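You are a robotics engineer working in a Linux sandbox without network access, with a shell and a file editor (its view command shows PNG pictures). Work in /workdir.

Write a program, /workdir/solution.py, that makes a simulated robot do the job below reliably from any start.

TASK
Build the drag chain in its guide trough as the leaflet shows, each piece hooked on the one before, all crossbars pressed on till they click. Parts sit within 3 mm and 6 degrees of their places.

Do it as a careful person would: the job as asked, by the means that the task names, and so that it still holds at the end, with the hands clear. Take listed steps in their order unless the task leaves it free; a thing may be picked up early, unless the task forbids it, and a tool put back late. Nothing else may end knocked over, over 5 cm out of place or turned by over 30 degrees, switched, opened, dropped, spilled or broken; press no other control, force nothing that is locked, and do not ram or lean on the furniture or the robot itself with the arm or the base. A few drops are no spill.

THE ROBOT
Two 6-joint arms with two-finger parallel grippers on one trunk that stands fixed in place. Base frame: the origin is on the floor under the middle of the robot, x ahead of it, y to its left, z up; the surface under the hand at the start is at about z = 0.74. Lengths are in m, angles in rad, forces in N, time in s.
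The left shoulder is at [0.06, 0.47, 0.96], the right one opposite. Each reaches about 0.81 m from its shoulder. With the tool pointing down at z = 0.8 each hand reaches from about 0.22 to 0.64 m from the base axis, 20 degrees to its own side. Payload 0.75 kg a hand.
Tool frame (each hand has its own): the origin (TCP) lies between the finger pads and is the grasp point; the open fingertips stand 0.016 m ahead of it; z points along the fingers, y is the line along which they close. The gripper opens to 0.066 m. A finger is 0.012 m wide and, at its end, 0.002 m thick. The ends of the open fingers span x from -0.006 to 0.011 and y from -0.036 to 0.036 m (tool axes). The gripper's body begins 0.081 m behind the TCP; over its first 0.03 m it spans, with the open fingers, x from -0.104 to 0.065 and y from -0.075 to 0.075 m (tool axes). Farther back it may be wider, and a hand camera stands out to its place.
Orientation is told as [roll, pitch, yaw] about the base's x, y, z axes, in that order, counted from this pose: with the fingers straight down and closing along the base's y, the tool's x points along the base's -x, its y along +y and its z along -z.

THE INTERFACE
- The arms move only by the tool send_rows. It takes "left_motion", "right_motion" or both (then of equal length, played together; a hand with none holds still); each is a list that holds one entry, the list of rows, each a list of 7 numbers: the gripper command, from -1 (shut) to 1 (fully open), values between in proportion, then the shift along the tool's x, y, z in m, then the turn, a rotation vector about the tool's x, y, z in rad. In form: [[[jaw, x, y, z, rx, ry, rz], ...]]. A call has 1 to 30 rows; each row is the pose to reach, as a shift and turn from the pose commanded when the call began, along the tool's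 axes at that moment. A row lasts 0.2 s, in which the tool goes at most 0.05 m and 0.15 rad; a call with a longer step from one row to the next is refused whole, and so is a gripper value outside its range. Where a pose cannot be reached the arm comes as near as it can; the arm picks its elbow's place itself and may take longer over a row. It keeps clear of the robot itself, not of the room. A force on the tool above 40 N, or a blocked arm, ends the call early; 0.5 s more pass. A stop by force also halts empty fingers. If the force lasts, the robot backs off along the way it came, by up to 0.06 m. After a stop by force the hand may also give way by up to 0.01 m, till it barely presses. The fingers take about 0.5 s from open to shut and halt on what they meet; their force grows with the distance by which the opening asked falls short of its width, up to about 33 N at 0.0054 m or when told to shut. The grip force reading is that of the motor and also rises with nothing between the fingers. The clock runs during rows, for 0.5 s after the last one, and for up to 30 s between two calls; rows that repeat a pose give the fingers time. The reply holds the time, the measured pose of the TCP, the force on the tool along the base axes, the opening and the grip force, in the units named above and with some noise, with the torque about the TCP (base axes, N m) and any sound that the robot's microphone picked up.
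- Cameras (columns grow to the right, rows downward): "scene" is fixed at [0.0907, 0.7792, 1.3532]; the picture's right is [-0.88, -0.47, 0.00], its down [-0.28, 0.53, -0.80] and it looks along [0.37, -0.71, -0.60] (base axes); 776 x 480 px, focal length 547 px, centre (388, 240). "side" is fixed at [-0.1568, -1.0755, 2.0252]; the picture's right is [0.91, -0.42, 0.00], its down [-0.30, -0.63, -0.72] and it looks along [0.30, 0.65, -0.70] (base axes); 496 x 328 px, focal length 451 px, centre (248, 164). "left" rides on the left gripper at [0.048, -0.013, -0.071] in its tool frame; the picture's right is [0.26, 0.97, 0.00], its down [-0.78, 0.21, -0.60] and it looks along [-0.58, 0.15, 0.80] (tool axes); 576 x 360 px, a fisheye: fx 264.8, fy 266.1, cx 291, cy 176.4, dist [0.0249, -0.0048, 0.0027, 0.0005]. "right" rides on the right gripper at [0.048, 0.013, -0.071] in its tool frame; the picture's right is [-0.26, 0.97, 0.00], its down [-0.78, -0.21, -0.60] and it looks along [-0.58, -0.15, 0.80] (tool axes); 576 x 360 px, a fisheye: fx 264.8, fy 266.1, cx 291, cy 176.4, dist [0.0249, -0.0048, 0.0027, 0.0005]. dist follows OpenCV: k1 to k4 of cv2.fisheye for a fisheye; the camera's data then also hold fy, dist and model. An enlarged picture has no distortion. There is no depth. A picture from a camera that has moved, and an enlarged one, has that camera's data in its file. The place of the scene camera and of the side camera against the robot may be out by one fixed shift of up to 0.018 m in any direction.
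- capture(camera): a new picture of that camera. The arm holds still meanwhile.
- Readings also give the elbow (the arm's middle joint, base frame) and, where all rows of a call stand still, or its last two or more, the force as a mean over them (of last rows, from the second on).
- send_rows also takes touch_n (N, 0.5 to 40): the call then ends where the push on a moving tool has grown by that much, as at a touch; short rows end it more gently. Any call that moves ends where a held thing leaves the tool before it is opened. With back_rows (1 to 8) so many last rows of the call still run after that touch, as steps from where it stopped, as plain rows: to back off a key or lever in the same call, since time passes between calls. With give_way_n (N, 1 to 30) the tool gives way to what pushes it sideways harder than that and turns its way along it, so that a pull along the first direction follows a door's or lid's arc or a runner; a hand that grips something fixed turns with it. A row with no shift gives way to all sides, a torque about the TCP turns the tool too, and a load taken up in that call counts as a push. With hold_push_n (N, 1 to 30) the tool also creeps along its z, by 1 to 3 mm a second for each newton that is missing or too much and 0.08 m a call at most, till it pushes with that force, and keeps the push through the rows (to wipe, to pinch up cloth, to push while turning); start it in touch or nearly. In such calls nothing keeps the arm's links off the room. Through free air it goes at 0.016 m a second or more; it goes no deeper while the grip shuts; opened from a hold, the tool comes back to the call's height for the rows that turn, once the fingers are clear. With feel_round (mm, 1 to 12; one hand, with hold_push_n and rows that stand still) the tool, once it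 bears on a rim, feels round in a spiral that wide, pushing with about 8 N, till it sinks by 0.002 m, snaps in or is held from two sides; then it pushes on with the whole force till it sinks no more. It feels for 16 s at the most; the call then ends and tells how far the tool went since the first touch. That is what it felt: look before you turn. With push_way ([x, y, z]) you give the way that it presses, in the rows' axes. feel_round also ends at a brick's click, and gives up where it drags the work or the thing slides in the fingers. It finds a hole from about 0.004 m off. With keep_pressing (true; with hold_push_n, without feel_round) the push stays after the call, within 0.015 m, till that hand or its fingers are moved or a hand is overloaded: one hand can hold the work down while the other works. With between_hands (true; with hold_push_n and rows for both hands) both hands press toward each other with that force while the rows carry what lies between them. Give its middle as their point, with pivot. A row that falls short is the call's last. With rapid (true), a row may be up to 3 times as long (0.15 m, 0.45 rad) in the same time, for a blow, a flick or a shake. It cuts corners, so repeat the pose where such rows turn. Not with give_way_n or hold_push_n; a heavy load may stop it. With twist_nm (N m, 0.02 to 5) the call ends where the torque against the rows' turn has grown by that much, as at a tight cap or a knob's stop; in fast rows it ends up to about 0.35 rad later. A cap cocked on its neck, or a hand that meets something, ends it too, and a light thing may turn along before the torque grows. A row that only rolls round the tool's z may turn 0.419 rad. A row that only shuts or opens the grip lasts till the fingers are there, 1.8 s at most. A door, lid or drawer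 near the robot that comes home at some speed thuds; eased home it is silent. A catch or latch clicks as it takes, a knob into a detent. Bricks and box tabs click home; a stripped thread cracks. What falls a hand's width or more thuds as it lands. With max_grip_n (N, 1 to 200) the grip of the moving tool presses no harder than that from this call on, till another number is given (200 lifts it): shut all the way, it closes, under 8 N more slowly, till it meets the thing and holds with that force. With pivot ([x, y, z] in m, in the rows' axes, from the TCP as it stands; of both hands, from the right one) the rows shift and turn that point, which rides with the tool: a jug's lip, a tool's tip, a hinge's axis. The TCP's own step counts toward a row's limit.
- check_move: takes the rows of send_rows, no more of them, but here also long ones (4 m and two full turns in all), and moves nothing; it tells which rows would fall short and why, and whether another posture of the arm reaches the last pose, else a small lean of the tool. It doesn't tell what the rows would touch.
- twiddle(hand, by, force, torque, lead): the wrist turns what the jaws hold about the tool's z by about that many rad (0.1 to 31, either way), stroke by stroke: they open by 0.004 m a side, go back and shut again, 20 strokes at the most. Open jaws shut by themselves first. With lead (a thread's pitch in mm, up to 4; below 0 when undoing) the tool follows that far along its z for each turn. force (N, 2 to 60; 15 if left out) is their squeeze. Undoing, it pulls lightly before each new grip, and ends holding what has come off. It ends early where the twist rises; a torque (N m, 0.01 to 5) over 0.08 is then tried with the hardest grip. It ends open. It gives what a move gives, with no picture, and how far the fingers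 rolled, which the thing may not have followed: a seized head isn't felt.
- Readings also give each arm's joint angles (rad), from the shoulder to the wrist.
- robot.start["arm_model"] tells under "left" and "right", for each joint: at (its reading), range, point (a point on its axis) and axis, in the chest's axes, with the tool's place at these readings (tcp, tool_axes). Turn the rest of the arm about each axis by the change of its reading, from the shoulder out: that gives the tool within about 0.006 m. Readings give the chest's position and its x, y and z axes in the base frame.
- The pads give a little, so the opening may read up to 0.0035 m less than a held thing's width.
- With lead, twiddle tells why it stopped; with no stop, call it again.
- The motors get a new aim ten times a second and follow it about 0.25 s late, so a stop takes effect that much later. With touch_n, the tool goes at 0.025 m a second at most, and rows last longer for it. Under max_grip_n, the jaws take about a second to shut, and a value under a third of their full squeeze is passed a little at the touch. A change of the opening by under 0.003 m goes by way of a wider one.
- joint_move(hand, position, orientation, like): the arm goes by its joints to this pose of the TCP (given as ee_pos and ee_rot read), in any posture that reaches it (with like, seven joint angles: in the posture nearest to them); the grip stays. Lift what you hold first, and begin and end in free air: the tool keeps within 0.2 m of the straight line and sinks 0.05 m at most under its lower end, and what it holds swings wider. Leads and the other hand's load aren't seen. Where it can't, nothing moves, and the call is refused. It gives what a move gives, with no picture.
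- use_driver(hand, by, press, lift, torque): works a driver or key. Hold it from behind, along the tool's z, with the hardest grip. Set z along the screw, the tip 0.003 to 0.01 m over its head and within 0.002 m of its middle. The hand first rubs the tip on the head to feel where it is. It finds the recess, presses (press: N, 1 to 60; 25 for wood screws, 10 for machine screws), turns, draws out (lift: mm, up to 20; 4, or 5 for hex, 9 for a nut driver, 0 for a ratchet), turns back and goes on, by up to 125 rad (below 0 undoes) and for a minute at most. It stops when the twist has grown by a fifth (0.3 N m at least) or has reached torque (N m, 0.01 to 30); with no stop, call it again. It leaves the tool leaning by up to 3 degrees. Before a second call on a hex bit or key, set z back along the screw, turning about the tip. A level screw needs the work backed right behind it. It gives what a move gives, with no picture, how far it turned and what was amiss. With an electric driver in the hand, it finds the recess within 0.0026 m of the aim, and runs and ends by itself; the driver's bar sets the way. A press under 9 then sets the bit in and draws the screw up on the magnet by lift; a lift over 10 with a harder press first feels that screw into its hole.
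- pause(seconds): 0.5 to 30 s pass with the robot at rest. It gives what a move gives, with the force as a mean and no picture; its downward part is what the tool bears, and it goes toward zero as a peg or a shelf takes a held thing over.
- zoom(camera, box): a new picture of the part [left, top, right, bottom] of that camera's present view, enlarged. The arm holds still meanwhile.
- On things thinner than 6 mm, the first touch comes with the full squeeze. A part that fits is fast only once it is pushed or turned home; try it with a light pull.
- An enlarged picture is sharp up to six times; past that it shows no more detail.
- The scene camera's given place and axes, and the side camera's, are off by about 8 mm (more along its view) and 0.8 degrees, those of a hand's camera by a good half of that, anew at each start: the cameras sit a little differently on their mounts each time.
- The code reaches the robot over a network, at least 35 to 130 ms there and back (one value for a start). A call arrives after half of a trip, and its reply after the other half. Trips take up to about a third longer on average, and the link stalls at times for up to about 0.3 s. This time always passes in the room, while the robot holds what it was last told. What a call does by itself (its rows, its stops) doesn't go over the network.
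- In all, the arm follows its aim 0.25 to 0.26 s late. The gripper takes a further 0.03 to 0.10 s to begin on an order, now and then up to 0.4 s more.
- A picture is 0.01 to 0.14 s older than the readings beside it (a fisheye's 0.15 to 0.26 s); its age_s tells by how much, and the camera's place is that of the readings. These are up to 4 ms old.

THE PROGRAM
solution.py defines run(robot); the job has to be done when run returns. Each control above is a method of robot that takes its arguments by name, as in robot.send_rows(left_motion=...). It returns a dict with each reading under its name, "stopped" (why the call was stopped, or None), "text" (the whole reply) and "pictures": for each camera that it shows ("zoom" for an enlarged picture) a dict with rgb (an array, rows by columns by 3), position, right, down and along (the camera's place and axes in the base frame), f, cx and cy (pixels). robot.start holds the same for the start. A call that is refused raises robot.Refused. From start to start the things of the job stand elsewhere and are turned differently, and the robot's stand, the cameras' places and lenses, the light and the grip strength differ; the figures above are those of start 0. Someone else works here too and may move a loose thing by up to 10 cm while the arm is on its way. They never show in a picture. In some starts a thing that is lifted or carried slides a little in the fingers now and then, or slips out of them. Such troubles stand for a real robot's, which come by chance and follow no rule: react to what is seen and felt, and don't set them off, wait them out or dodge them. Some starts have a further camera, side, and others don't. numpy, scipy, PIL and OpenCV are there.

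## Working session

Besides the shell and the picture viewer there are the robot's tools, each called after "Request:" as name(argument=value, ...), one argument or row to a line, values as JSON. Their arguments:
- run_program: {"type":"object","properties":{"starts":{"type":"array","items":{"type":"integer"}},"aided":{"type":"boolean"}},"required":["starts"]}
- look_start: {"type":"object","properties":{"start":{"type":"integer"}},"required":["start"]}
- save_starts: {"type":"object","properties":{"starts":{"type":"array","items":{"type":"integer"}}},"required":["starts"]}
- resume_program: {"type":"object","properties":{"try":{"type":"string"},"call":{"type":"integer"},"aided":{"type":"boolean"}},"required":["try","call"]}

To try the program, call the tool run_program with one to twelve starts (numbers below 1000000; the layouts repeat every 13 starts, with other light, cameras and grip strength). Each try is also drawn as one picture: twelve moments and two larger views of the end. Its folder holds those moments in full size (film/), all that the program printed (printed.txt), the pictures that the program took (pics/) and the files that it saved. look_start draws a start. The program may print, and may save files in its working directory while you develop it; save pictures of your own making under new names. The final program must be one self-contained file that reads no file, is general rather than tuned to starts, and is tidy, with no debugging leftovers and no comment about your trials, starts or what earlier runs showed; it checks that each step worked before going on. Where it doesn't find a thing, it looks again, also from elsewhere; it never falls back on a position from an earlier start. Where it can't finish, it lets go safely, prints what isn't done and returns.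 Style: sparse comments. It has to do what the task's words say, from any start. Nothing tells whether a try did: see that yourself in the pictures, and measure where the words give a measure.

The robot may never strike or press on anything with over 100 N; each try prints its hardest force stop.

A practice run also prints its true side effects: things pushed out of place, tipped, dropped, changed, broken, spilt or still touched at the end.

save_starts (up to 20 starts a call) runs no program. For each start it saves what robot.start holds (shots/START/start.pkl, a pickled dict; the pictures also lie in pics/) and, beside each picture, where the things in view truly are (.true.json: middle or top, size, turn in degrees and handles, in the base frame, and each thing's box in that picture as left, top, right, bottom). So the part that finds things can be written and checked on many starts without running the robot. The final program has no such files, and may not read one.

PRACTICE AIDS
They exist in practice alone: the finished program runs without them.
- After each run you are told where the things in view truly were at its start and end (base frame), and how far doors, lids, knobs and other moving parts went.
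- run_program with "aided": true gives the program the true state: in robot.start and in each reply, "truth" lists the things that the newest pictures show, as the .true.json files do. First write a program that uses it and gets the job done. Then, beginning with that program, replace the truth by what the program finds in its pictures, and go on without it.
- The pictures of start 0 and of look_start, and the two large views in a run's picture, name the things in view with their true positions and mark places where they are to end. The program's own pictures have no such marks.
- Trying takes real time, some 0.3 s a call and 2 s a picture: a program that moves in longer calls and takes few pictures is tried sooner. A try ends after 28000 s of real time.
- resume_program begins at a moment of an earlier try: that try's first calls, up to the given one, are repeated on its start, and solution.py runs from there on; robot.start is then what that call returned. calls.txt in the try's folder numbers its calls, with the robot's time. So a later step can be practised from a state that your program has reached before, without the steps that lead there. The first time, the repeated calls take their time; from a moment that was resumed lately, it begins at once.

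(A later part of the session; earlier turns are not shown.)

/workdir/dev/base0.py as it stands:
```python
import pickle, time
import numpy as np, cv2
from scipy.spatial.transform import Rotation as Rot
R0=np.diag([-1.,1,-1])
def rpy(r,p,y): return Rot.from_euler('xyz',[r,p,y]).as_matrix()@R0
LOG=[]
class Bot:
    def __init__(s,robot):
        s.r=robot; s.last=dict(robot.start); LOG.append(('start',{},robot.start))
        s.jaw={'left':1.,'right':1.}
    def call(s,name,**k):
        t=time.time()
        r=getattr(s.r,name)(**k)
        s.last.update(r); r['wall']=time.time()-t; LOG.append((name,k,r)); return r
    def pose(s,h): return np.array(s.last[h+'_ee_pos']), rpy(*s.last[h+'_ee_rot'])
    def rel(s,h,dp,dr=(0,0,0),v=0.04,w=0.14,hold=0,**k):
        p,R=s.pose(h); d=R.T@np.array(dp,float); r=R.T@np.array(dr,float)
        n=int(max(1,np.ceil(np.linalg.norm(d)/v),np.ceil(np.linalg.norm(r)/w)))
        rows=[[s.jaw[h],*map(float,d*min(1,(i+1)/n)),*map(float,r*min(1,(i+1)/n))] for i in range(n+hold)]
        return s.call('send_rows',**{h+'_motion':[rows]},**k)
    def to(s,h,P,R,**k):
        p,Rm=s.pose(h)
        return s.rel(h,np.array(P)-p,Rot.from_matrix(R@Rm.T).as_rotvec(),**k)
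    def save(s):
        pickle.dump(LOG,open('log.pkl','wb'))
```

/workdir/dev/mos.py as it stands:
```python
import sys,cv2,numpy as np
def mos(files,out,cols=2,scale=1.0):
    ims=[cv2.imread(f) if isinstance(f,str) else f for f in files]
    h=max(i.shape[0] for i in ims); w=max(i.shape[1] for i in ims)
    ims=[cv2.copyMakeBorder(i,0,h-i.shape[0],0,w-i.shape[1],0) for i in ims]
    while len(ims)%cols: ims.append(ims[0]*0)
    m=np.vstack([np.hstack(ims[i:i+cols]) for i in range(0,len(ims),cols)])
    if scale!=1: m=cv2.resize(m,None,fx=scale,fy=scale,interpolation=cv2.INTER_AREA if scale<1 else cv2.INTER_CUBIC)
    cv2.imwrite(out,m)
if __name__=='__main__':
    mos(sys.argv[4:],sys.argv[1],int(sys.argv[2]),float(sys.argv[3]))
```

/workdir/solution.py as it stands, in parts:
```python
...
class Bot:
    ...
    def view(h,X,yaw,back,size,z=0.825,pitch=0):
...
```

Request:
run_program(
  starts=[10],
  aided=true,
)

```text
start 10: the program ran to its end; ended at 60 s after 49 calls; force stops 0; side effects: none; picture: runs/005_start10/film.png
truly, at the start (base frame, m): blue anchor bracket middle [0.591, 0.21, 0.767], turned -173.0 degrees; orange end bracket middle [0.633, 0.0, 0.765], turned 85.0 degrees; loose chain link middle [0.582, 0.313, 0.767], turned -11.0 degrees; loose chain link middle [0.386, 0.234, 0.767], turned 8.0 degrees; loose chain link middle [0.543, 0.436, 0.765], turned -60.0 degrees; loose chain link middle [0.381, -0.233, 0.767], turned 64.0 degrees; loose chain link middle [0.583, -0.163, 0.767], turned -81.0 degrees; loose chain link middle [0.48, -0.366, 0.764], turned 90.0 degrees; white crossbar middle [0.627, 0.136, 0.755], turned -68.0 degrees; white crossbar middle [0.318, 0.341, 0.76], turned -162.0 degrees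; white crossbar middle [0.396, -0.091, 0.76], turned 129.0 degrees; white crossbar middle [0.381, -0.026, 0.76], turned -87.0 degrees; white crossbar middle [0.315, -0.374, 0.747], turned 74.0 degrees; white crossbar middle [0.315, -0.231, 0.757], turned -163.0 degrees; chain kit board middle [0.47, 0.035, 0.745], turned -90.0 degrees; guide trough middle [0.482, 0.035, 0.76], turned -90.0 degrees
truly, at the end (base frame, m): blue anchor bracket middle [0.591, 0.21, 0.767], turned -173.0 degrees; orange end bracket middle [0.633, 0.0, 0.765], turned 85.0 degrees; loose chain link middle [0.582, 0.313, 0.767], turned -11.0 degrees; loose chain link middle [0.386, 0.234, 0.767], turned 8.0 degrees; loose chain link middle [0.543, 0.436, 0.765], turned -60.0 degrees; loose chain link middle [0.381, -0.233, 0.767], turned 64.0 degrees; loose chain link middle [0.583, -0.163, 0.767], turned -81.0 degrees; loose chain link middle [0.48, -0.366, 0.764], turned 90.0 degrees; white crossbar middle [0.627, 0.136, 0.755], turned -68.0 degrees; white crossbar middle [0.318, 0.341, 0.76], turned -162.0 degrees; white crossbar middle [0.396, -0.091, 0.76], turned 129.0 degrees; white crossbar middle [0.378, 0.042, 0.757], turned 92.0 degrees; white crossbar middle [0.315, -0.374, 0.747], turned 74.0 degrees; white crossbar middle [0.315, -0.231, 0.757], turned -163.0 degrees; guide trough middle [0.482, 0.035, 0.76], turned -90.0 degrees; chain kit board middle [0.47, 0.035, 0.745], turned -90.0 degrees
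3 [ 0.315 -0.374  0.747] [289.32159388  92.56344371] 71.4392228537906 {'f': 918.6, 'cx': 298.4, 'cy': 618.4}
6 [ 0.315 -0.374  0.747] [290.50862537  82.97237457] 69.51858337634013 {'f': 922.8, 'cx': 292.0, 'cy': 660.6}
9 [ 0.381 -0.233  0.767] [291.79152832 107.37716847] 107.37716847192488 {'f': 572.2, 'cx': 286.3, 'cy': 480.2}
12 [ 0.381 -0.233  0.767] [292.76637143 256.24207091] 69.08819222138254 {'f': 967.3, 'cx': 283.4, 'cy': -38.6}
15 [ 0.381 -0.233  0.767] [291.85056267 265.23730577] 69.81030798427366 {'f': 930.6, 'cx': 285.8, 'cy': -65.2}
18 [ 0.583 -0.163  0.767] [288.53714578 260.73752021] 69.77519653599288 {'f': 941.5, 'cx': 300.9, 'cy': -48.4}
21 [ 0.482 -0.193  0.76 ] [291.34150994 239.74254335] 66.21930757913877 {'f': 1048.2, 'cx': 287.8, 'cy': 15.4}
24 [ 0.381 -0.026  0.76 ] [290.35856534 246.14688368] 54.35321296977998 {'f': 1278.8, 'cx': 293.0, 'cy': -70.6}
27 [ 0.381 -0.026  0.76 ] [286.29617026 220.78936568] 57.564145650679585 {'f': 1245.7, 'cx': 316.4, 'cy': 66.0}
30 [0.633 0.    0.765] [304.71841062 287.62915419] 58.744146338185054 {'f': 1036.4, 'cx': 226.0, 'cy': -203.6}
34 [0.482 0.24  0.76 ] [292.19124635 228.69947036] 69.86906346132508 {'f': 994.4, 'cx': 283.5, 'cy': 73.8}
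37 [0.482 0.24  0.76 ] [293.38830303 216.79163539] 70.04296644953575 {'f': 1007.8, 'cx': 279.1, 'cy': 122.4}
40 [0.482 0.24  0.76 ] [288.5360059  100.22994102] 94.1464121562216 {'f': 672.6, 'cx': 298.0, 'cy': 525.3}
43 [0.591 0.21  0.767] [294.66115531 227.19449385] 78.72640620829571 {'f': 867.0, 'cx': 276.2, 'cy': 102.1}
46 [0.591 0.21  0.767] [291.88283156 123.40001147] 105.65199642782068 {'f': 603.8, 'cx': 286.2, 'cy': 440.8}
49 [0.591 0.21  0.767] [290.48337083 192.63339761] 89.89697376769678 {'f': 774.8, 'cx': 291.4, 'cy': 235.0}
```

```bash
cd /workdir && P=$(ls -d runs/*|tail -n1)/pics; ls $P/*zoom.png; python3 dev/mos.py pics/a.png 3 1 $(ls $P/*zoom.png | head -n 9);python3 dev/mos.py pics/b.png 3 1 $(ls $P/*zoom.png | tail -n 7)
```

```text
runs/005_start10/pics/003_zoom.png
runs/005_start10/pics/007_zoom.png
runs/005_start10/pics/010_zoom.png
runs/005_start10/pics/014_zoom.png
runs/005_start10/pics/018_zoom.png
runs/005_start10/pics/021_zoom.png
runs/005_start10/pics/025_zoom.png
runs/005_start10/pics/028_zoom.png
runs/005_start10/pics/032_zoom.png
runs/005_start10/pics/035_zoom.png
runs/005_start10/pics/040_zoom.png
runs/005_start10/pics/044_zoom.png
runs/005_start10/pics/047_zoom.png
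runs/005_start10/pics/051_zoom.png
runs/005_start10/pics/054_zoom.png
runs/005_start10/pics/058_zoom.png
```

View /workdir/pics/a.png

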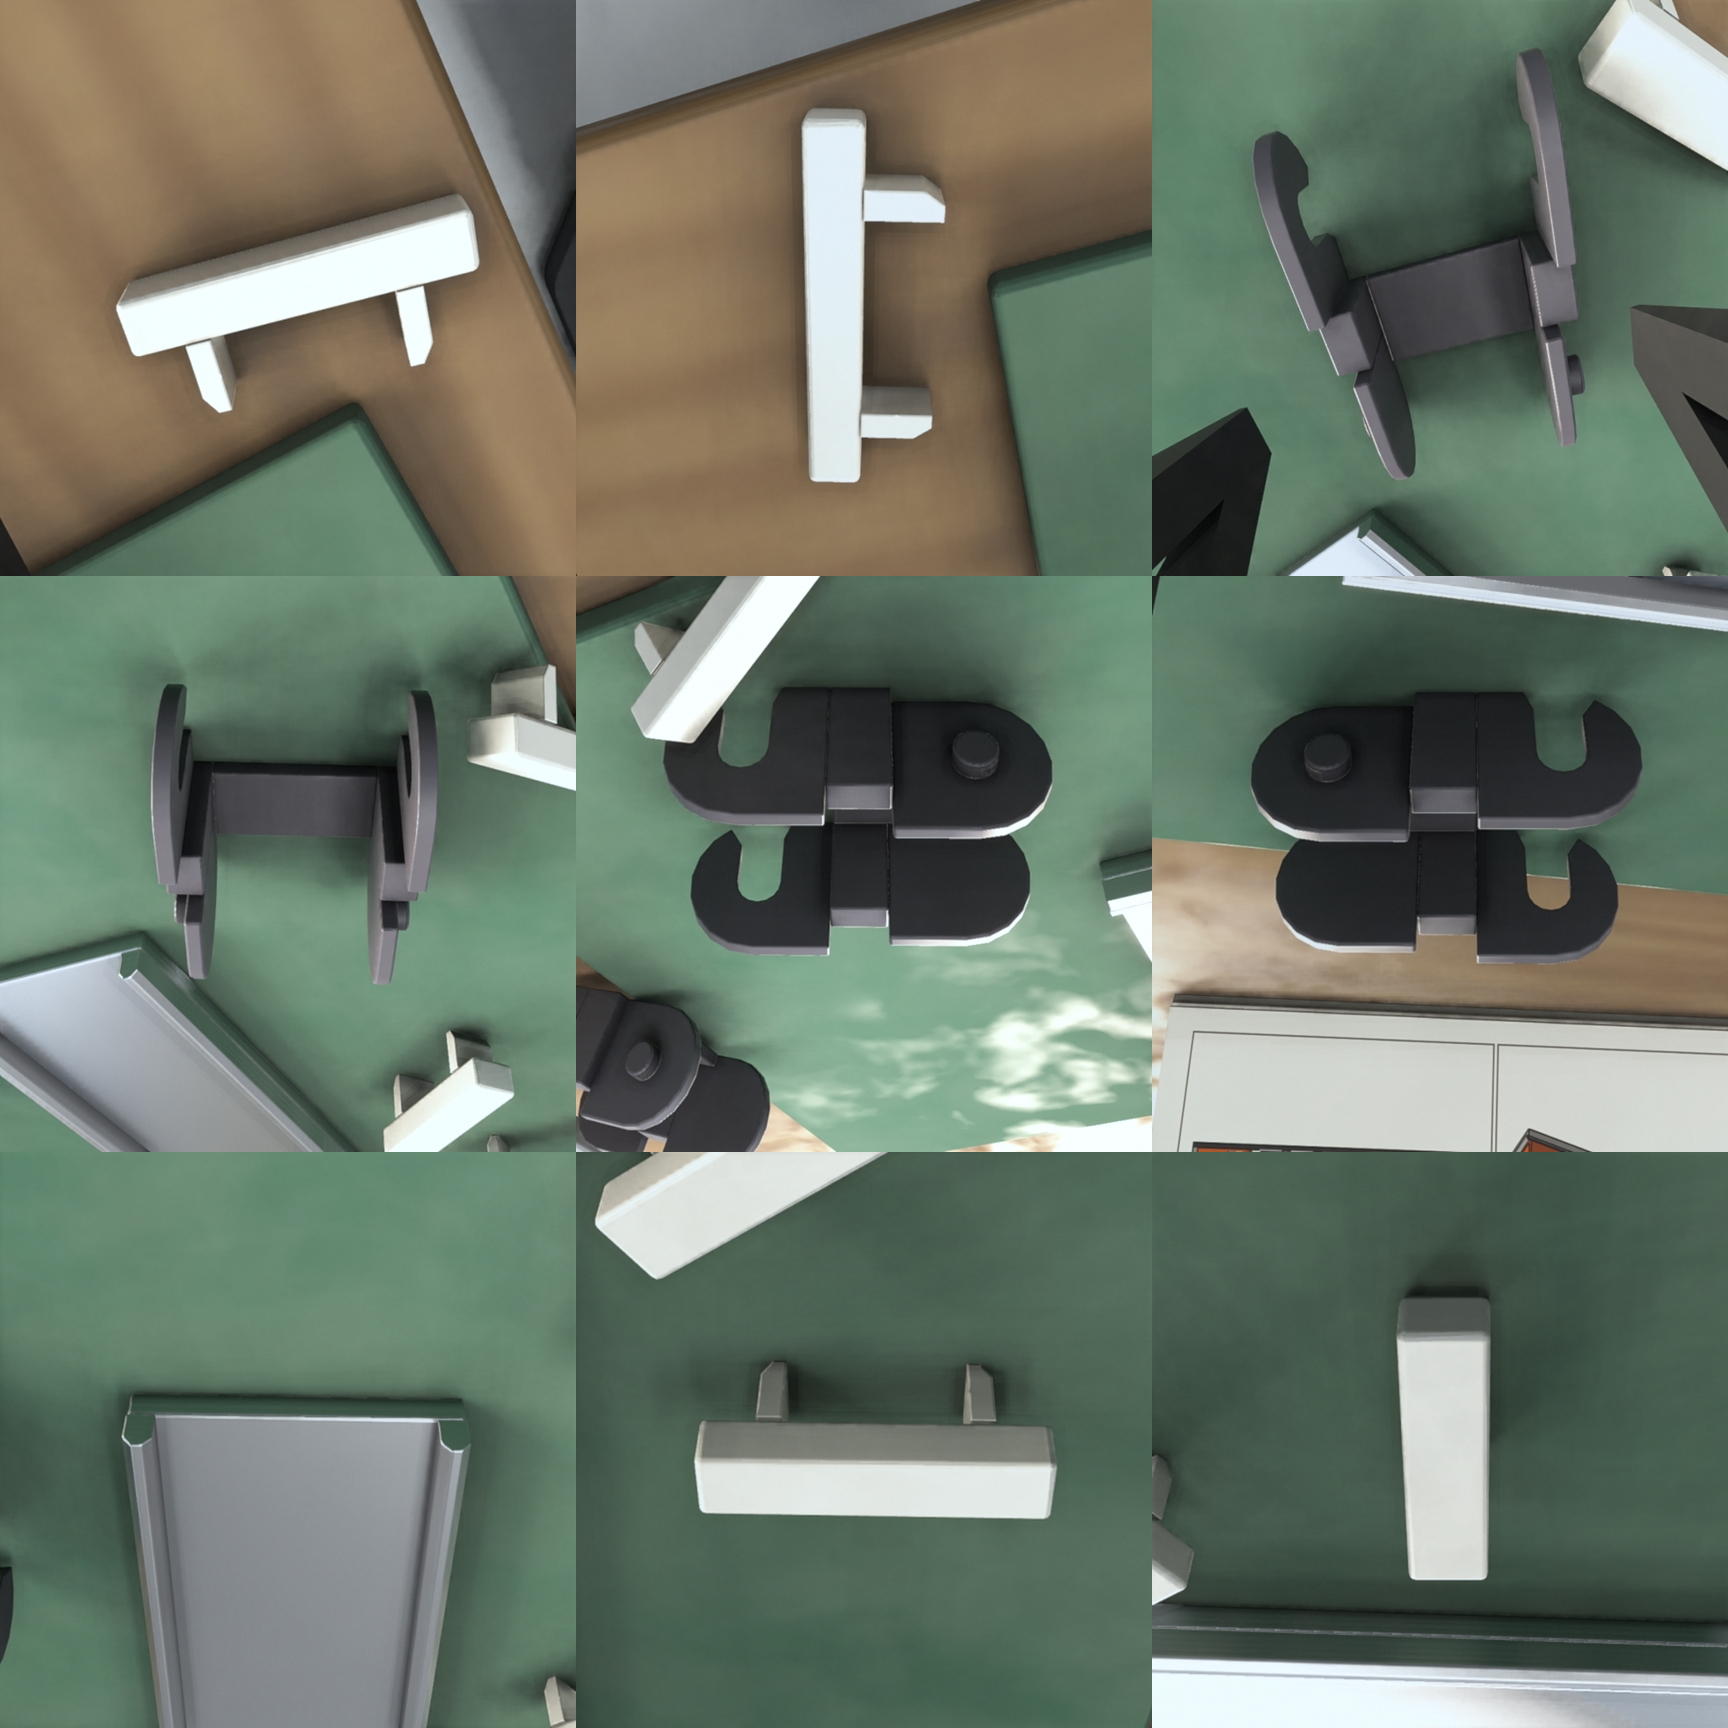

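View /workdir/pics/b.png

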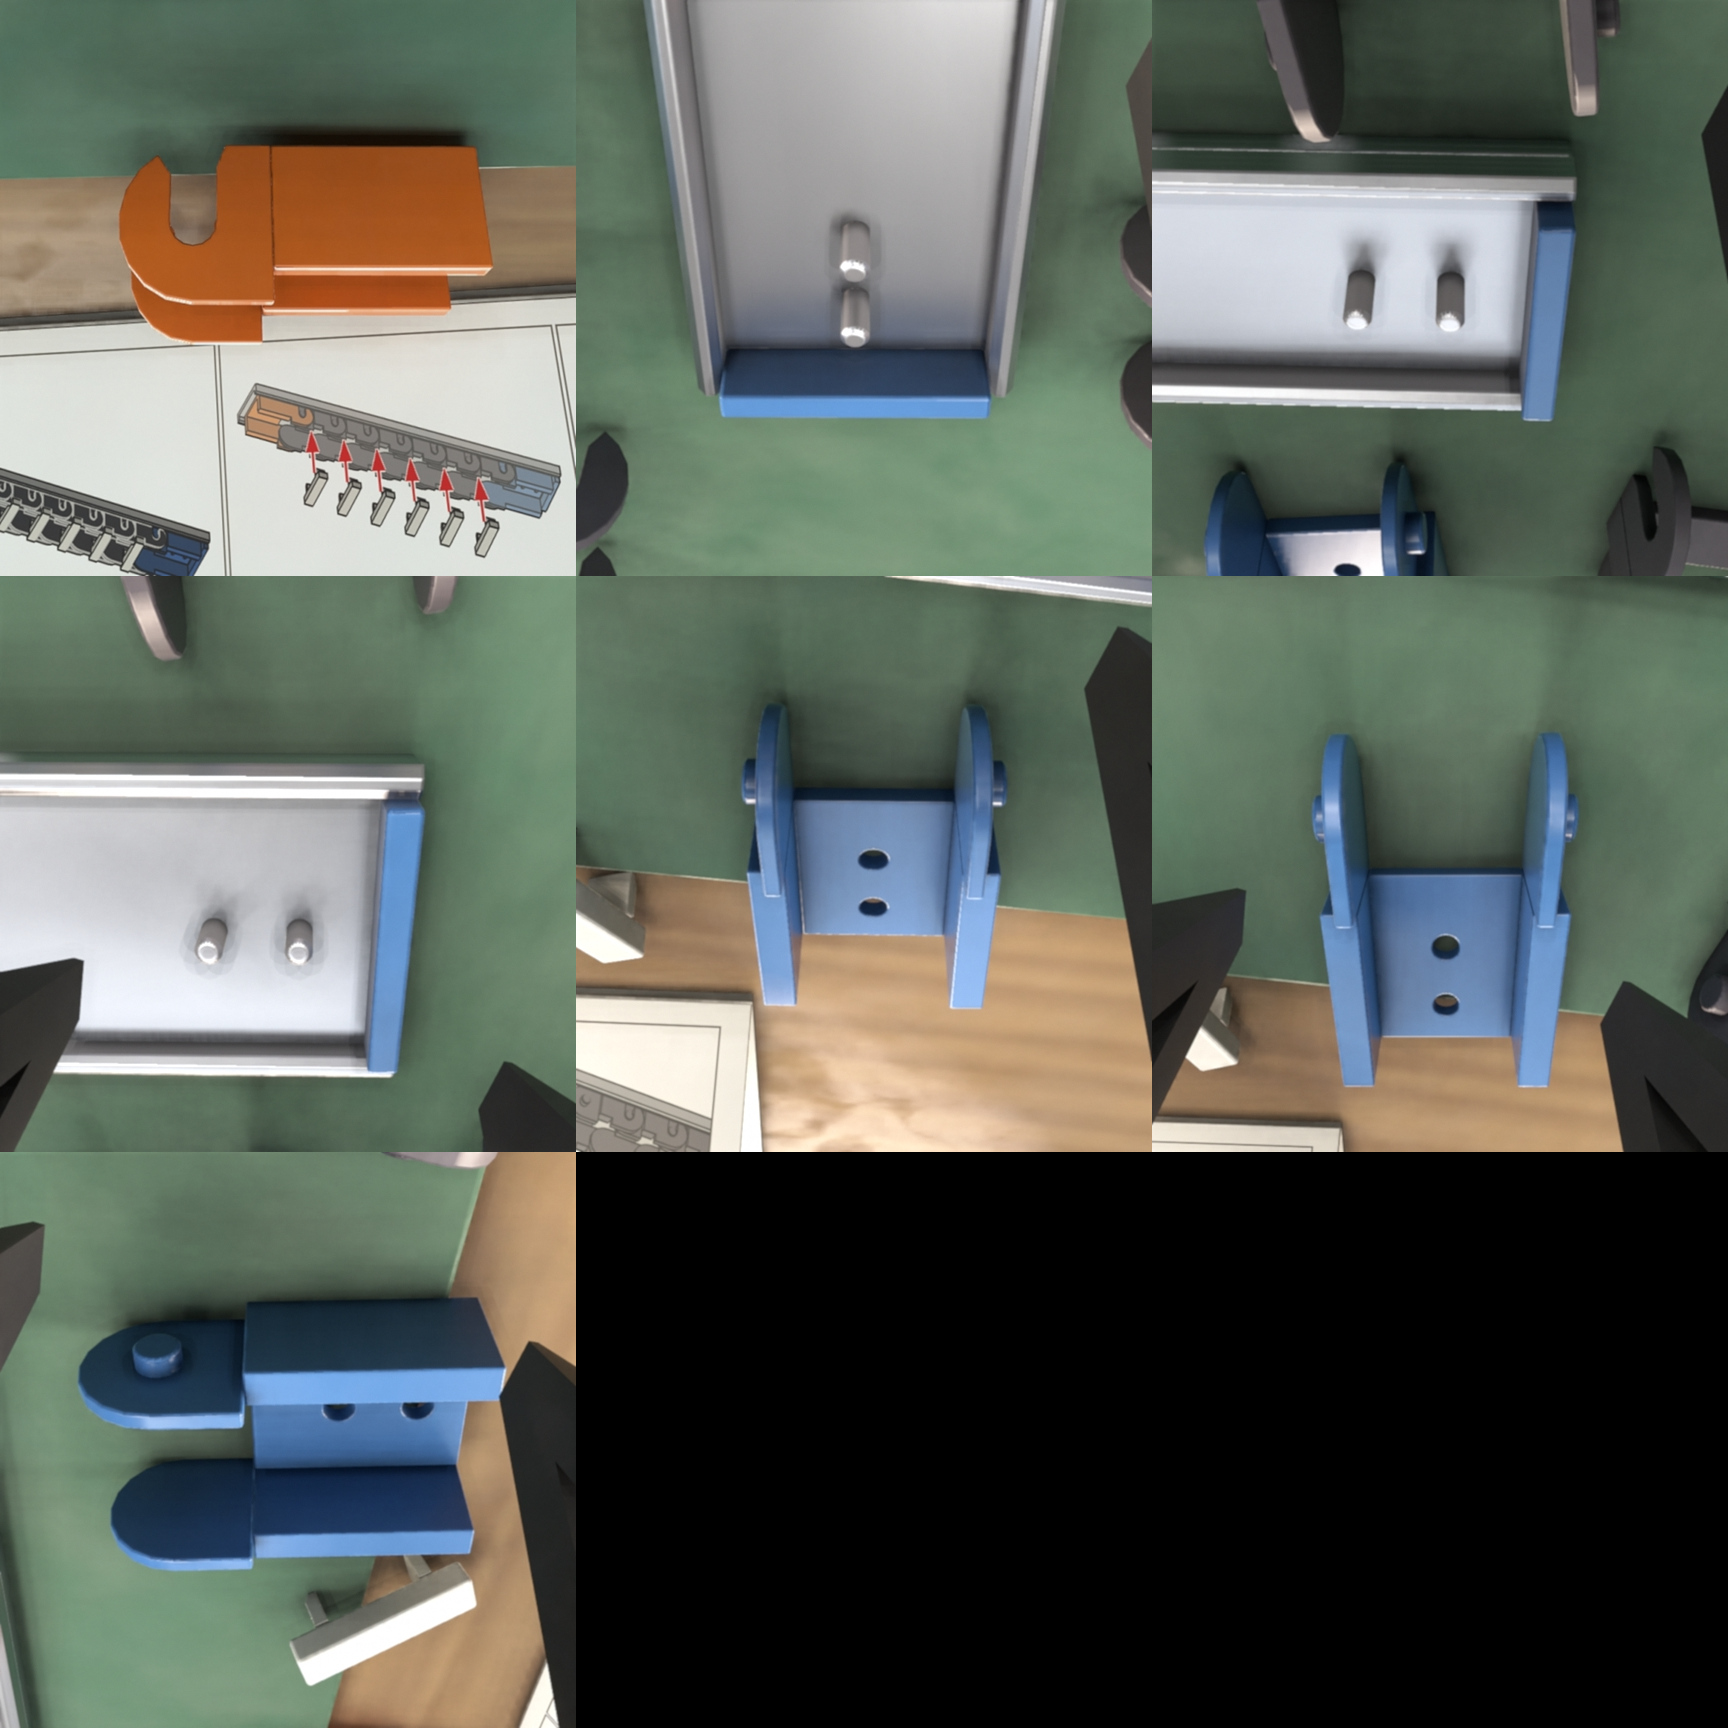

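```bash
cd /workdir && python3 -c "
import pickle,numpy as np,cv2,sys
sys.path.insert(0,'dev')
from base0 import *
from mos import mos
ims=[]
for i in range(12):
    s=pickle.load(open(f'shots/{i}/start.pkl','rb'))
    for h in ['left','right']:
        p=s['pictures'][h]; R=rpy(*s[h+'_ee_rot'])
        if i<3: print(i,h,np.round(R.T@(p['position']-s[h+'_ee_pos']),4),np.round(np.array([p['right'],p['down'],p['along']])@R,4).tolist())
    ims.append(s['pictures']['left']['rgb'][60:220,130:450,::-1])
mos(ims,'pics/a.png',4)
"
```

```text
0 left [ 0.0481 -0.0128 -0.071 ] [[0.2565, 0.9665, -0.0019], [-0.7762, 0.2048, -0.5962], [-0.5761, 0.1543, 0.8028]]
0 right [ 0.0477  0.0122 -0.071 ] [[-0.2556, 0.9668, -0.0019], [-0.7756, -0.2062, -0.5967], [-0.5774, -0.151, 0.8025]]
1 left [ 0.0484 -0.0125 -0.0711] [[0.2566, 0.9666, 0.0003], [-0.7755, 0.206, -0.5968], [-0.5769, 0.1528, 0.8024]]
1 right [ 0.0477  0.012  -0.0706] [[-0.255, 0.9669, 0.0005], [-0.7764, -0.2044, -0.5962], [-0.5763, -0.1525, 0.8028]]
2 left [ 0.0478 -0.0131 -0.0713] [[0.2546, 0.967, -0.0009], [-0.7765, 0.2039, -0.5962], [-0.5764, 0.1525, 0.8029]]
2 right [ 0.0488  0.012  -0.0709] [[-0.2563, 0.9667, -0.0006], [-0.7755, -0.2059, -0.5969], [-0.577, -0.1525, 0.8023]]
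```

View /workdir/pics/a.png

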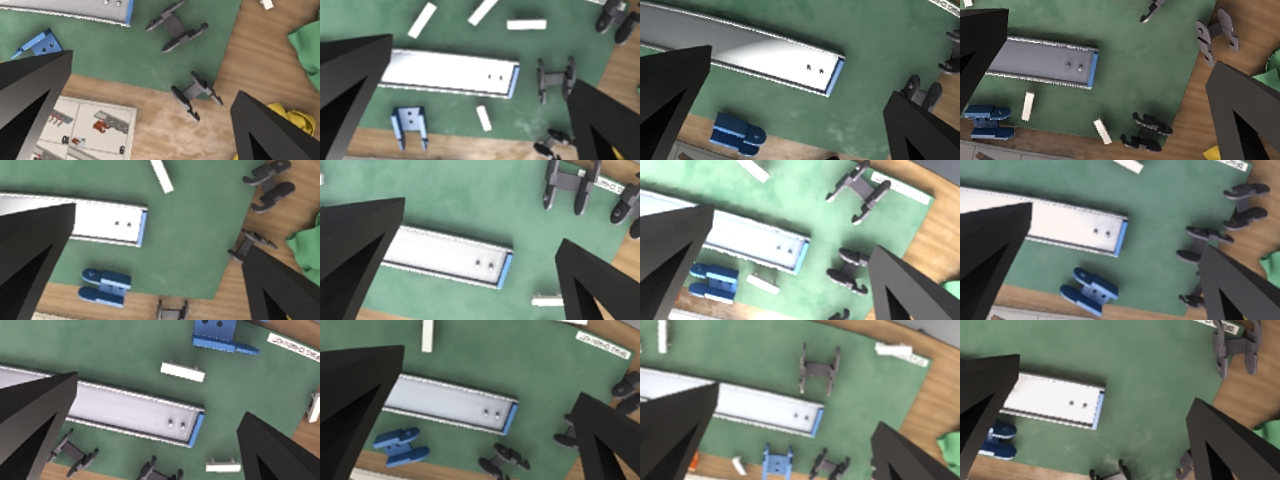

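```bash
cd /workdir && mkdir -p src && cat > src/a_geom.py <<'EOF'
"""Builds the drag chain: anchor, links, end bracket, then the crossbars.

Poses are 4x4 matrices. Things are located by fitting edge models to pictures.
"""
import cv2
import numpy as np
from scipy.spatial.transform import Rotation

MM = 0.001
DEG = np.pi / 180
UP = np.array([0.0, 0.0, 1.0])
HANDS = ("left", "right")


# ---------------------------------------------------------------- poses

def pose(position=(0, 0, 0), rotation=None):
    T = np.eye(4)
    T[:3, 3] = position
    if rotation is not None:
        T[:3, :3] = rotation
    return T


def rot(vector):
    return cv2.Rodrigues(np.array(vector, float))[0]


def rotvec(R):
    return Rotation.from_matrix(R[:3, :3]).as_rotvec()


def shift(x=0.0, y=0.0, z=0.0):
    return pose((x, y, z))


def turn(x=0.0, y=0.0, z=0.0):
    return pose(rotation=rot((x, y, z)))


def inv(T):
    return pose(-T[:3, :3].T @ T[:3, 3], T[:3, :3].T)


def apply(T, points):
    return np.asarray(points) @ T[:3, :3].T + T[:3, 3]


def nudged(T, step):
    """T shifted by step[:3] and turned about its own origin by step[3:], in outer axes."""
    return pose(T[:3, 3] + step[:3], rot(step[3:]) @ T[:3, :3])


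def offset(goal, T):
    """The step that nudges T to goal."""
    return np.r_[goal[:3, 3] - T[:3, 3], rotvec(goal[:3, :3] @ T[:3, :3].T)]


def norm(v):
    return np.linalg.norm(v, axis=-1)


def unit(v):
    v = np.asarray(v, float)
    return v / np.maximum(norm(v), 1e-12)[..., None]


def dot(a, b):
    return np.einsum("...i,...i->...", a, b)


def heading(T):
    return np.arctan2(T[1, 0], T[0, 0])


EOF
cat > src/b_shape.py <<'EOF'
# ---------------------------------------------------------------- shapes

class Shape:
    """Points along a body's edges, and convex solids that tell what it hides. Built in mm."""

    def __init__(self, spacing=1.5):
        self.spacing = spacing
        self.rows, self.solids, self.hulls = [], [], []

    def edge(self, a, b, normal1, normal2, bevel):
        count = max(1, int(round(norm(b - a) / self.spacing)))
        core = -bevel * (normal1 + normal2) / (1 + normal1 @ normal2)
        for s in (np.arange(count) + 0.5) / count:
            self.rows.append([*(a + s * (b - a) + core) * MM, *unit(b - a), *normal1, *normal2, bevel * MM])

    def loft(self, base, top, bevel=0.3, edges=True, solid=True, hole=False):
        """A body between two outlines with matching corners."""
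        base, top = np.array(base, float), np.array(top, float)
        area = np.cross(base, np.roll(base, -1, 0)).sum(0)
        if area @ (top.mean(0) - base.mean(0)) < 0:
            base, top, area = base[::-1], top[::-1], -area
        cap = unit(area)
        sides = unit(np.cross(np.roll(base, -1, 0) - top, np.roll(top, -1, 0) - base))
        if hole:
            sides = -sides
        for i in range(len(base) if edges else 0):
            j = (i + 1) % len(base)
            self.edge(base[i], base[j], -cap, sides[i], bevel)
            self.edge(top[i], top[j], cap, sides[i], bevel)
            if sides[i - 1] @ (base[j] - base[i]) < 0:
                self.edge(base[i], top[i], sides[i - 1], sides[i], bevel)
        if solid and not hole:
            normals = np.vstack([sides, cap, -cap])
            self.solids.append(np.c_[normals, dot(normals, np.vstack([base, top[0], base[0]])) * MM])
            self.hulls.append(np.vstack([base, top]) * MM)

    def prism(self, outline, axis, low, high, **options):
        outline = np.array(outline, float)
        self.loft(np.insert(outline, axis, low, 1), np.insert(outline, axis, high, 1), **options)

    def box(self, xs, ys, zs, **options):
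        self.prism([(xs[0], ys[0]), (xs[1], ys[0]), (xs[1], ys[1]), (xs[0], ys[1])], 2, *zs, **options)

    def done(self):
        rows = np.array(self.rows)
        self.points, self.tangents, self.normal1, self.normal2 = (rows[:, i:i + 3] for i in (0, 3, 6, 9))
        self.bevel = rows[:, 12]
        self.sharp = dot(self.normal1, self.normal2) < 0.8
        self.planes = np.vstack(self.solids)
        self.first_plane = np.cumsum([0] + [len(s) for s in self.solids[:-1]])
        self.corners = np.vstack(self.hulls)
        self.middle = (self.corners.min(0) + self.corners.max(0)) / 2
        self.radius = norm(self.corners - self.middle).max()
        return self

    def outline(self, eye, every=1):
        """Edge points that face the eye: places, outward directions, and which are silhouettes."""
        sight = eye - self.points
        front1, front2 = dot(sight, self.normal1) > 0, dot(sight, self.normal2) > 0
        rim = front1 != front2
        index = np.flatnonzero(rim | (front1 & self.sharp))[::every]
        rim = rim[index]
        ridge = unit(self.normal1[index] + self.normal2[index])
        out = unit(np.cross(self.tangents[index], sight[index]))
        out *= np.where(dot(out, ridge) < 0, -1, 1)[:, None]
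        points = self.points[index] + self.bevel[index, None] * np.where(rim[:, None], out, ridge)
        probes = self.points[index] + (1.42 * self.bevel[index, None] + 0.1 * MM) * ridge
        seen = ~self.hides(probes, eye)
        return points[seen], out[seen], rim[seen]

    def hides(self, points, eye, margin=0.0):
        hidden = np.zeros(len(points), bool)
        sight = unit(points - eye)
        near = np.flatnonzero(norm(np.cross(sight, self.middle - eye)) < self.radius + margin)
        if len(near):
            normals, reach = self.planes[:, :3], self.planes[:, 3] + margin
            start = (normals @ points[near].T - reach[:, None]).astype(np.float32)
            slope = (normals @ eye - reach).astype(np.float32)[:, None] - start
            slope[slope == 0] = 1e-12
            crossing = -start / slope
            enter = np.maximum.reduceat(np.where(slope < 0, crossing, 0), self.first_plane)
            leave = np.minimum.reduceat(np.where(slope > 0, crossing, 1), self.first_plane)
            hidden[near] = (np.maximum(enter, 0) < np.minimum(leave, 1)).any(0)
        return hidden


def arc(u, v, radius, first, last, count):
    angles = np.radians(np.linspace(first, last, count))
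    return list(zip(u + radius * np.cos(angles), v + radius * np.sin(angles)))


def circle(u, v, radius):
    return arc(u, v, radius, 0, 337.5, 16)


EOF
cat > dev/pm.py <<'EOF'
# parametric models for measuring
P=dict(blk=7.0,blkh=28,yin=19,yi2=23,yo1=24,flo=3.5,stud=4.8,study=27.5,slot=5.6,mouth=7.5,mz=4,
       an0=-45,h1=-14,h2=-31,hr=3.8,aflo=3.5,ah=26,en1=42,e1=14,e2=30,eh=26,
       barh=9,leg0=14.5,leg1=18.7,legc=2.2,legz=3.5,legw=6.3,bb=0.9,
       tf=4,tw=29,th=14,tc=2,tcz=2.5,stop=6,p1=-206,p2=-189,pr=3.1,ph=18,pc=1.3,sw=29,bl=390,bw=155,by=-12)
def stud_plates(s,p):
    for g in (1,-1):
        s.prism([(p['blk'],0),*arc(25,17,17,-90,90,11),(p['blk'],34)],1,g*p['yin'],g*p['yi2'])
        s.prism(circle(25,17,p['stud']),1,g*(p['yi2']-1),g*p['study'])
def hook_plates(s,p):
    w=p['slot']
    for g in (1,-1):
        y=(g*p['yo1'],g*28)
        nose=arc(-25,17,17,90,234,9)
        s.prism([(-p['blk'],0),(-p['blk'],34),*nose,(-25-p['mouth'],2.2),(-25-w,p['mz']+1),*arc(-25,17,w,180,0,9),(-25+w,p['mz']),(-25+p['mouth'],0)],1,*y,solid=False)
        s.box((-25+w,-p['blk']),y,(0,34),edges=False)
        s.prism([(-25-w,33),*nose[2:],(-25-w,4)],1,*y,edges=False)
        s.prism([(-25-w,17+w),(-25+w,17+w),(-25+w,34),(-25,34),(-25-w,33)],1,*y,edges=False)
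def link(p,S):
    s=S(); b=p['blk']
    for g in (1,-1): s.box((-b,b),(g*p['yin'],g*28),(0,p['blkh']))
    s.box((-b,b),(-20,20),(0,p['flo'])); stud_plates(s,p); hook_plates(s,p)
    return s.done()
def anchor(p,S):
    s=S(); x=(p['an0'],p['blk'])
    for g in (1,-1): s.box(x,(g*p['yin'],g*28),(0,p['ah']))
    s.box(x,(-20,20),(0,p['aflo'])); stud_plates(s,p)
    for h in('h1','h2'): s.prism(circle(p[h],0,p['hr']),2,0,p['aflo'],hole=True,bevel=0.1)
    return s.done()
def end(p,S):
    s=S(); x=(-p['blk'],p['en1'])
    for g in (1,-1): s.box(x,(g*p['yin'],g*28),(0,p['eh']))
    s.box(x,(-20,20),(0,p['aflo'])); hook_plates(s,p)
    for h in('e1','e2'): s.prism(circle(p[h],0,p['hr']),2,0,p['aflo'],hole=True,bevel=0.1)
    return s.done()
def bar(p,S):
    s=S(1.0); z=21-p['barh']
    s.box((-6.5,6.5),(-28,28),(z,21),bevel=p['bb'])
    for g in (1,-1):
        s.prism([(g*p['leg0'],0),(g*(p['leg1']-p['legc']),0),(g*p['leg1'],p['legz']),(g*p['leg1'],z+1),(g*p['leg0'],z+1)],0,-p['legw'],p['legw'],bevel=0.2)
    return s.done()
def trough(p,S):
    s=S(2.0)
    s.box((-228,228),(-35,35),(0,p['tf']))
    for g in (1,-1):
        s.prism([(g*p['tw'],p['tf']),(g*35,p['tf']),(g*35,p['th']-p['tcz']),(g*(35-p['tc']),p['th']),(g*(p['tw']+p['tc']),p['th']),(g*p['tw'],p['th']-p['tcz'])],0,-228,228)
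    s.box((-228,-228+p['stop']),(-p['sw'],p['sw']),(p['tf'],20),bevel=0.6)
    for h in('p1','p2'):
        s.prism(circle(p[h],0,p['pr']),2,p['tf']+0.15,p['ph']-p['pc'],bevel=0)
        s.loft(np.insert(np.array(circle(p[h],0,p['pr'])),2,p['ph']-p['pc'],1),np.insert(np.array(circle(p[h],0,p['pr']-p['pc'])),2,p['ph'],1),bevel=0)
    return s.done()
EOF
cat > src/d_view.py <<'EOF'
# ---------------------------------------------------------------- pictures

class View:
    """An undistorted picture and the camera's pose as the robot tells it."""

    def __init__(self, picture):
        self.rgb = np.ascontiguousarray(picture["rgb"], np.uint8)
        self.f = picture["f"]
        self.centre = np.array([picture["cx"], picture["cy"]]) - 0.5
        axes = np.array([picture["right"], picture["down"], picture["along"]]).T
        self.told = pose(picture["position"], Rotation.from_matrix(axes).as_matrix())
        self.size = np.array(self.rgb.shape[1::-1])
        self.tone = cv2.GaussianBlur(16 * np.sqrt(self.rgb.astype(np.float32) + 8), (0, 0), 0.8)
        self.blockers = []

    def project(self, points):
        return self.f * points[..., :2] / np.maximum(points[..., 2:], 1e-3) + self.centre

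    def ray(self, pixel):
        return unit(np.r_[(np.asarray(pixel) - self.centre) / self.f, 1.0])

    def inside(self, pixels, margin=3):
        return ((pixels >= margin) & (pixels <= self.size - 1 - margin)).all(-1)

    def sample(self, image, pixels):
        pixels = pixels.astype(np.float32)
        return cv2.remap(image, pixels[..., 0], pixels[..., 1], cv2.INTER_LINEAR, borderMode=cv2.BORDER_REPLICATE)

    def visible(self, shape, T, others=(), every=1):
        """Edge points of a shape at T (camera frame): places, pixels, pixel normals, silhouette flags."""
        points, out, rim = shape.outline(inv(T)[:3, 3], every)
        points, out = apply(T, points), out @ T[:3, :3].T
        keep = (points[:, 2] > 0.02) & self.inside(self.project(points))
        points, out, rim = points[keep], out[keep], rim[keep]
        for other, place, margin in [*others, *self.blockers]:
            back = inv(place)
            keep = ~other.hides(apply(back, points), back[:3, 3], margin)
            points, out, rim = points[keep], out[keep], rim[keep]
        return points, self.project(points), unit(out[:, :2]), rim

    def edges_near(self, pixels, normals, reach, count=4):
        """Distances along each normal to the strongest like-directed edges, and their strengths."""
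        steps = np.arange(-reach - 2, reach + 3)
        line = pixels[:, None] + steps[:, None] * normals[:, None]
        side = 1.5 * normals[:, None, ::-1] * (1, -1)
        left, mid, right = (self.sample(self.tone, line + k * side) for k in (-1, 0, 1))
        profile = (left + mid + right) / 3
        across = norm(profile[:, 2:] - profile[:, :-2]) / 2
        along = norm(left - right)[:, 2:-2] / 3
        a, b, c = across[:, :-2], across[:, 1:-1], across[:, 2:]
        strength = np.where((b >= a) & (b > c) & (along < 0.6 * b), b, 0)
        best = np.argsort(-strength, axis=1)[:, :count]
        place = steps[2:-2] + 0.5 * (a - c) / np.minimum(a - 2 * b + c, -1e-6)
        return np.take_along_axis(place, best, 1).clip(-reach - 1, reach + 1), np.take_along_axis(strength, best, 1)


def clarity(strength):
    excess = np.maximum(strength - 1.5, 0)
    return excess / (excess + 4)


class Fit:
    """A pose (camera frame), the share of its edges that the picture shows, and its certainty."""

    def __init__(self, T, score=0.0, count=0, information=None):
        self.T, self.score, self.count = T, score, count
        self.information = np.zeros((6, 6)) if information is None else information


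def slopes(view, points, normals, origin):
    """How far each edge pixel moves along its normal for a step of the body about origin."""
    along = np.c_[normals, -dot(normals, points[:, :2]) / points[:, 2]] * (view.f / points[:, 2:])
    return np.c_[along, np.cross(points - origin, along)]


def belief(place_sd, turn_sd, axes=None):
    """Information matrix for a pose known to these deviations along the given axes."""
    axes = np.eye(3) if axes is None else axes[:3, :3]
    weights = np.r_[np.ones(3) / np.square(place_sd), np.ones(3) / np.square(turn_sd)]
    both = np.kron(np.eye(2), axes)
    return both @ np.diag(weights) @ both.T


def refine(view, shape, T, prior, reaches=(10, 5, 3), others=(), expected=None, every=1):
    """Moves T till the shape's edges lie on the picture's; prior ties it to expected."""
    expected = T if expected is None else expected
    fit = Fit(T)
    for reach in reaches:
        points, pixels, normals, rim = view.visible(shape, T, others, every)
        if len(points) < 12:
            return Fit(T)
        places, strengths = view.edges_near(pixels, normals, reach)
        clear = clarity(strengths)
        trust = np.where(rim, 1.0, 0.5)
        body = apply(inv(T), points)
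        for spread in np.geomspace(0.6 * reach, max(0.2 * reach, 0.8), 5):
            points = apply(T, body)
            misses = places - dot(view.project(points) - pixels, normals)[:, None]
            votes = clear * np.exp(-0.5 * (misses / spread) ** 2)
            votes *= (trust / (votes.sum(1) + 0.25))[:, None]
            J = slopes(view, points, normals, T[:3, 3])
            scale = every / (2.0 * spread) ** 2
            information = scale * (J.T * votes.sum(1)) @ J
            pull = scale * J.T @ (votes * misses).sum(1) + prior @ offset(expected, T)
            T = nudged(T, np.linalg.solve(information + prior, pull))
        hits = (clear * np.exp(-0.5 * (misses / 1.3) ** 2)).max(1)
        fit = Fit(T, hits @ trust / trust.sum(), len(points) * every, information)
    return fit


EOF
cat > dev/common.py <<'EOF'
import sys,glob,pickle,json,time
sys.path.insert(0,'/workdir/dev')
from mos import mos
for f in sorted(glob.glob('/workdir/src/[a-y]_*.py')):
    exec(compile(open(f).read(),f,'exec'))
np.set_printoptions(precision=2,suppress=True,linewidth=170)
def draw(view,items,img=None,k=1):
    if img is None: img=cv2.resize(view.rgb[...,::-1],None,fx=k,fy=k,interpolation=cv2.INTER_CUBIC).copy()
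    for it in items:
        shape,T=it[:2]
        _,px,n,rim=view.visible(shape,T,it[2] if len(it)>2 else ())
        for p,r in zip(px,rim):
            q=np.round((p+0.5)*k-0.5).astype(int)
            img[q[1],q[0]]=(0,0,255) if r else (0,255,255)
    return img
def six(v): return np.r_[v[:3]/MM,v[3:]/DEG]
def loadpic(f):
    p=json.load(open(f[:-4]+'.json')); p['rgb']=cv2.imread(f)[...,::-1]; return p
EOF
cat > dev/measure.py <<'EOF'
exec(open('/workdir/dev/common.py').read())
exec(open('/workdir/dev/pm.py').read())
B=dict(link=link,anchor=anchor,end=end,bar=bar,trough=trough)
a=sorted(glob.glob('runs/005_start10/pics/*zoom.png')); b=sorted(glob.glob('runs/002_start1/pics/*zoom.png'))
# file, kind, centre, yaw, extra rot, pixel of centre
L=[(a[0],'bar',[0.315,-0.374,0.7465],74,(0,-90,0),(305,298)),(a[1],'bar',[0.315,-0.374,0.7465],74,(0,-90,0),(295,305)),
(a[2],'link',[0.381,-0.233,0.767],64,0,(295,303)),(a[3],'link',[0.381,-0.233,0.767],64,0,(293,268)),(a[4],'link',[0.381,-0.233,0.767],64,0,(284,245)),
(a[5],'link',[0.583,-0.163,0.767],-81,0,(295,250)),(a[7],'bar',[0.381,-0.026,0.7605],-87,0,(300,285)),(a[8],'bar',[0.381,-0.026,0.7605],-87,0,(293,272)),
(a[9],'end',[0.633,0,0.765],85,(17,0,0),(300,255)),(a[13],'anchor',[0.591,0.21,0.767],-173,0,(297,280)),(a[14],'anchor',[0.591,0.21,0.767],-173,0,(293,340)),(a[15],'anchor',[0.591,0.21,0.767],-173,0,(291,290)),
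(b[6],'anchor',[0.606,0.098,0.767],9,0,(320,135)),(b[6],'end',[0.582,-0.055,0.767],-92,0,(473,335)),(b[7],'link',[0.371,-0.219,0.767],143,0,(328,320)),(b[7],'bar',[0.404,-0.132,0.7605],-54,0,(297,132)),
(b[8],'link',[0.627,-0.268,0.767],164,0,(352,110)),(b[9],'bar',[0.397,0.11,0.7605],61,0,(389,405)),
(a[6],'trough',[0.482,-0.193,0.754],-90,0,(296,262),(228,0,4)),(a[10],'trough',[0.482,0.257,0.754],-90,0,(279,349),(-222,0,4)),(a[11],'trough',[0.482,0.26,0.77],-90,0,(395,330),(-225,0,20)),(a[12],'trough',[0.482,0.26,0.77],-90,0,(394,370),(-225,0,20)),
(b[9],'trough',[0.482,0.26,0.77],-90,0,(462,106),(-225,0,20))]
shapes={k:f(P,Shape) for k,f in B.items()}
obs=[]
for it in L:
    f,k,c,yaw,ex,px=it[:6]; v=View(loadpic(f)); s=shapes[k]
    mid=np.array(it[6])*MM if len(it)>6 else s.middle
    best=None
    for sg in ([1,-1] if ex else [1]):
        W=pose(c)@turn(z=yaw*DEG)@turn(*(np.array(ex)*DEG*sg if ex else (0,0,0)))
        T=inv(v.told)@W; d=norm(T[:3,3]); r=v.ray(px); T=pose(rotation=rot(np.cross(T[:3,3]/d,r)))@T@pose(-mid)
        ft=refine(v,s,T,belief(0.02,0.08),(20,14,10,6,4,3))
        if best is None or ft.score>best.score: best=ft
    obs.append([v,k,best.T]); print(f,k,round(best.score,2))
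class Rec(Shape):
    counts=None
    def edge(self,a,b,n1,n2,bevel):
        if not hasattr(self,'cs'): self.cs=[]
        L=norm(b-a); sp=self.spacing
        c=max(1,int(round(L/sp))) if Rec.counts is None else Rec.counts[len(self.cs)]
        self.cs.append(c); self.spacing=L/c; Shape.edge(self,a,b,n1,n2,bevel); self.spacing=sp
from scipy.spatial import cKDTree
names=list(P); P0=dict(P)
for reach in (10,8,6,5,4,3,3,3):
    D={}
    for k,f in B.items():
        Rec.counts=None; s=shapes[k]=f(P,Rec); Rec.counts=s.cs; D[k]=np.zeros((len(s.points),3,len(names)))
        class U(dict):
            used=set()
            def __getitem__(s,k): U.used.add(k); return dict.__getitem__(s,k)
        f(U(P),Rec)
        for j,n in enumerate(names):
            if n in U.used: D[k][:,:,j]=(f({**P,n:P[n]+0.01},Rec).points-s.points)/0.01
    H=np.eye(len(names))*3; g=np.array([P0[n]-P[n] for n in names])*0.5; H[names.index('bb'),names.index('bb')]=1e9
    for o in obs:
        v,k,T=o; s=shapes[k]
        T=o[2]=refine(v,s,T,belief(0.02,0.08),(reach,)).T
        pts,px,n,rim=v.visible(s,T); idx=cKDTree(s.points).query(apply(inv(T),pts))[1]
        pl,st=v.edges_near(px,n,reach); votes=clarity(st)*np.exp(-0.5*(pl/(0.5*reach))**2); votes/=(votes.sum(1)+0.25)[:,None]
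        J=slopes(v,pts,n,T[:3,3]); Jp=np.einsum('ni,nij->nj',J[:,:3]@T[:3,:3],D[k][idx]); w=votes.sum(1); r=(votes*pl).sum(1)
        A=(J.T*w)@J+belief(0.02,0.08); C=(J.T*w)@Jp
        H+=(Jp.T*w)@Jp-C.T@np.linalg.solve(A,C); g+=Jp.T@r-C.T@np.linalg.solve(A,J.T@r)
    d=np.linalg.solve(H,g)
    for n,x in zip(names,d): P[n]+=x
print({n:round(float(P[n]),2) for n in names})
ims=[]
for v,k,T in obs:
    ft=refine(v,shapes[k],T,belief(0.02,0.08),(3,3)); print(k,round(ft.score,2),end='; ')
    ims.append(draw(v,[(shapes[k],ft.T)]))
mos([ims[i][60:540,50:530] for i in (1,2,5,8,10,11,18,19,20)],'pics/a.png',3)
EOF
time python3 dev/measure.py
```

```text
runs/005_start10/pics/003_zoom.png bar 0.65
runs/005_start10/pics/007_zoom.png bar 0.62
runs/005_start10/pics/010_zoom.png link 0.46
runs/005_start10/pics/014_zoom.png link 0.46
runs/005_start10/pics/018_zoom.png link 0.56
runs/005_start10/pics/021_zoom.png link 0.57
runs/005_start10/pics/028_zoom.png bar 0.5
runs/005_start10/pics/032_zoom.png bar 0.84
runs/005_start10/pics/035_zoom.png end 0.55
runs/005_start10/pics/051_zoom.png anchor 0.41
runs/005_start10/pics/054_zoom.png anchor 0.44
runs/005_start10/pics/058_zoom.png anchor 0.57
runs/002_start1/pics/007_zoom.png anchor 0.68
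runs/002_start1/pics/007_zoom.png end 0.61
runs/002_start1/pics/008_zoom.png link 0.57
runs/002_start1/pics/008_zoom.png bar 0.68
runs/002_start1/pics/009_zoom.png link 0.63
runs/002_start1/pics/010_zoom.png bar 0.64
runs/005_start10/pics/025_zoom.png trough 0.56
runs/005_start10/pics/040_zoom.png trough 0.35
runs/005_start10/pics/044_zoom.png trough 0.42
runs/005_start10/pics/047_zoom.png trough 0.35
runs/002_start1/pics/010_zoom.png trough 0.64
{'blk': 7.03, 'blkh': 26.94, 'yin': 19.74, 'yi2': 23.38, 'yo1': 24.21, 'flo': 3.73, 'stud': 4.88, 'study': 27.96, 'slot': 5.39, 'mouth': 7.75, 'mz': 6.04, 'an0': -45.25, 'h1': -14.19, 'h2': -33.28, 'hr': 3.66, 'aflo': 4.71, 'ah': 26.95, 'en1': 42.34, 'e1': 12.24, 'e2': 30.25, 'eh': 27.15, 'barh': 9.0, 'leg0': 14.98, 'leg1': 19.16, 'legc': 2.2, 'legz': 2.84, 'legw': 6.69, 'bb': 0.9, 'tf': 5.24, 'tw': 29.03, 'th': 14.46, 'tc': 2.24, 'tcz': 4.07, 'stop': 6.98, 'p1': -205.05, 'p2': -186.09, 'pr': 2.89, 'ph': 18.28, 'pc': 0.97, 'sw': 29.03, 'bl': 390.0, 'bw': 155.0, 'by': -12.0}
bar 0.75; bar 0.71; link 0.59; link 0.57; link 0.65; link 0.65; bar 0.61; bar 0.82; end 0.72; anchor 0.62; anchor 0.65; anchor 0.69; anchor 0.78; end 0.76; link 0.66; bar 0.73; link 0.68; bar 0.69; trough 0.58; trough 0.49; trough 0.61; trough 0.44; trough 0.57; 
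real	0m15.925s
user	0m18.371s
sys	0m0.244s
```

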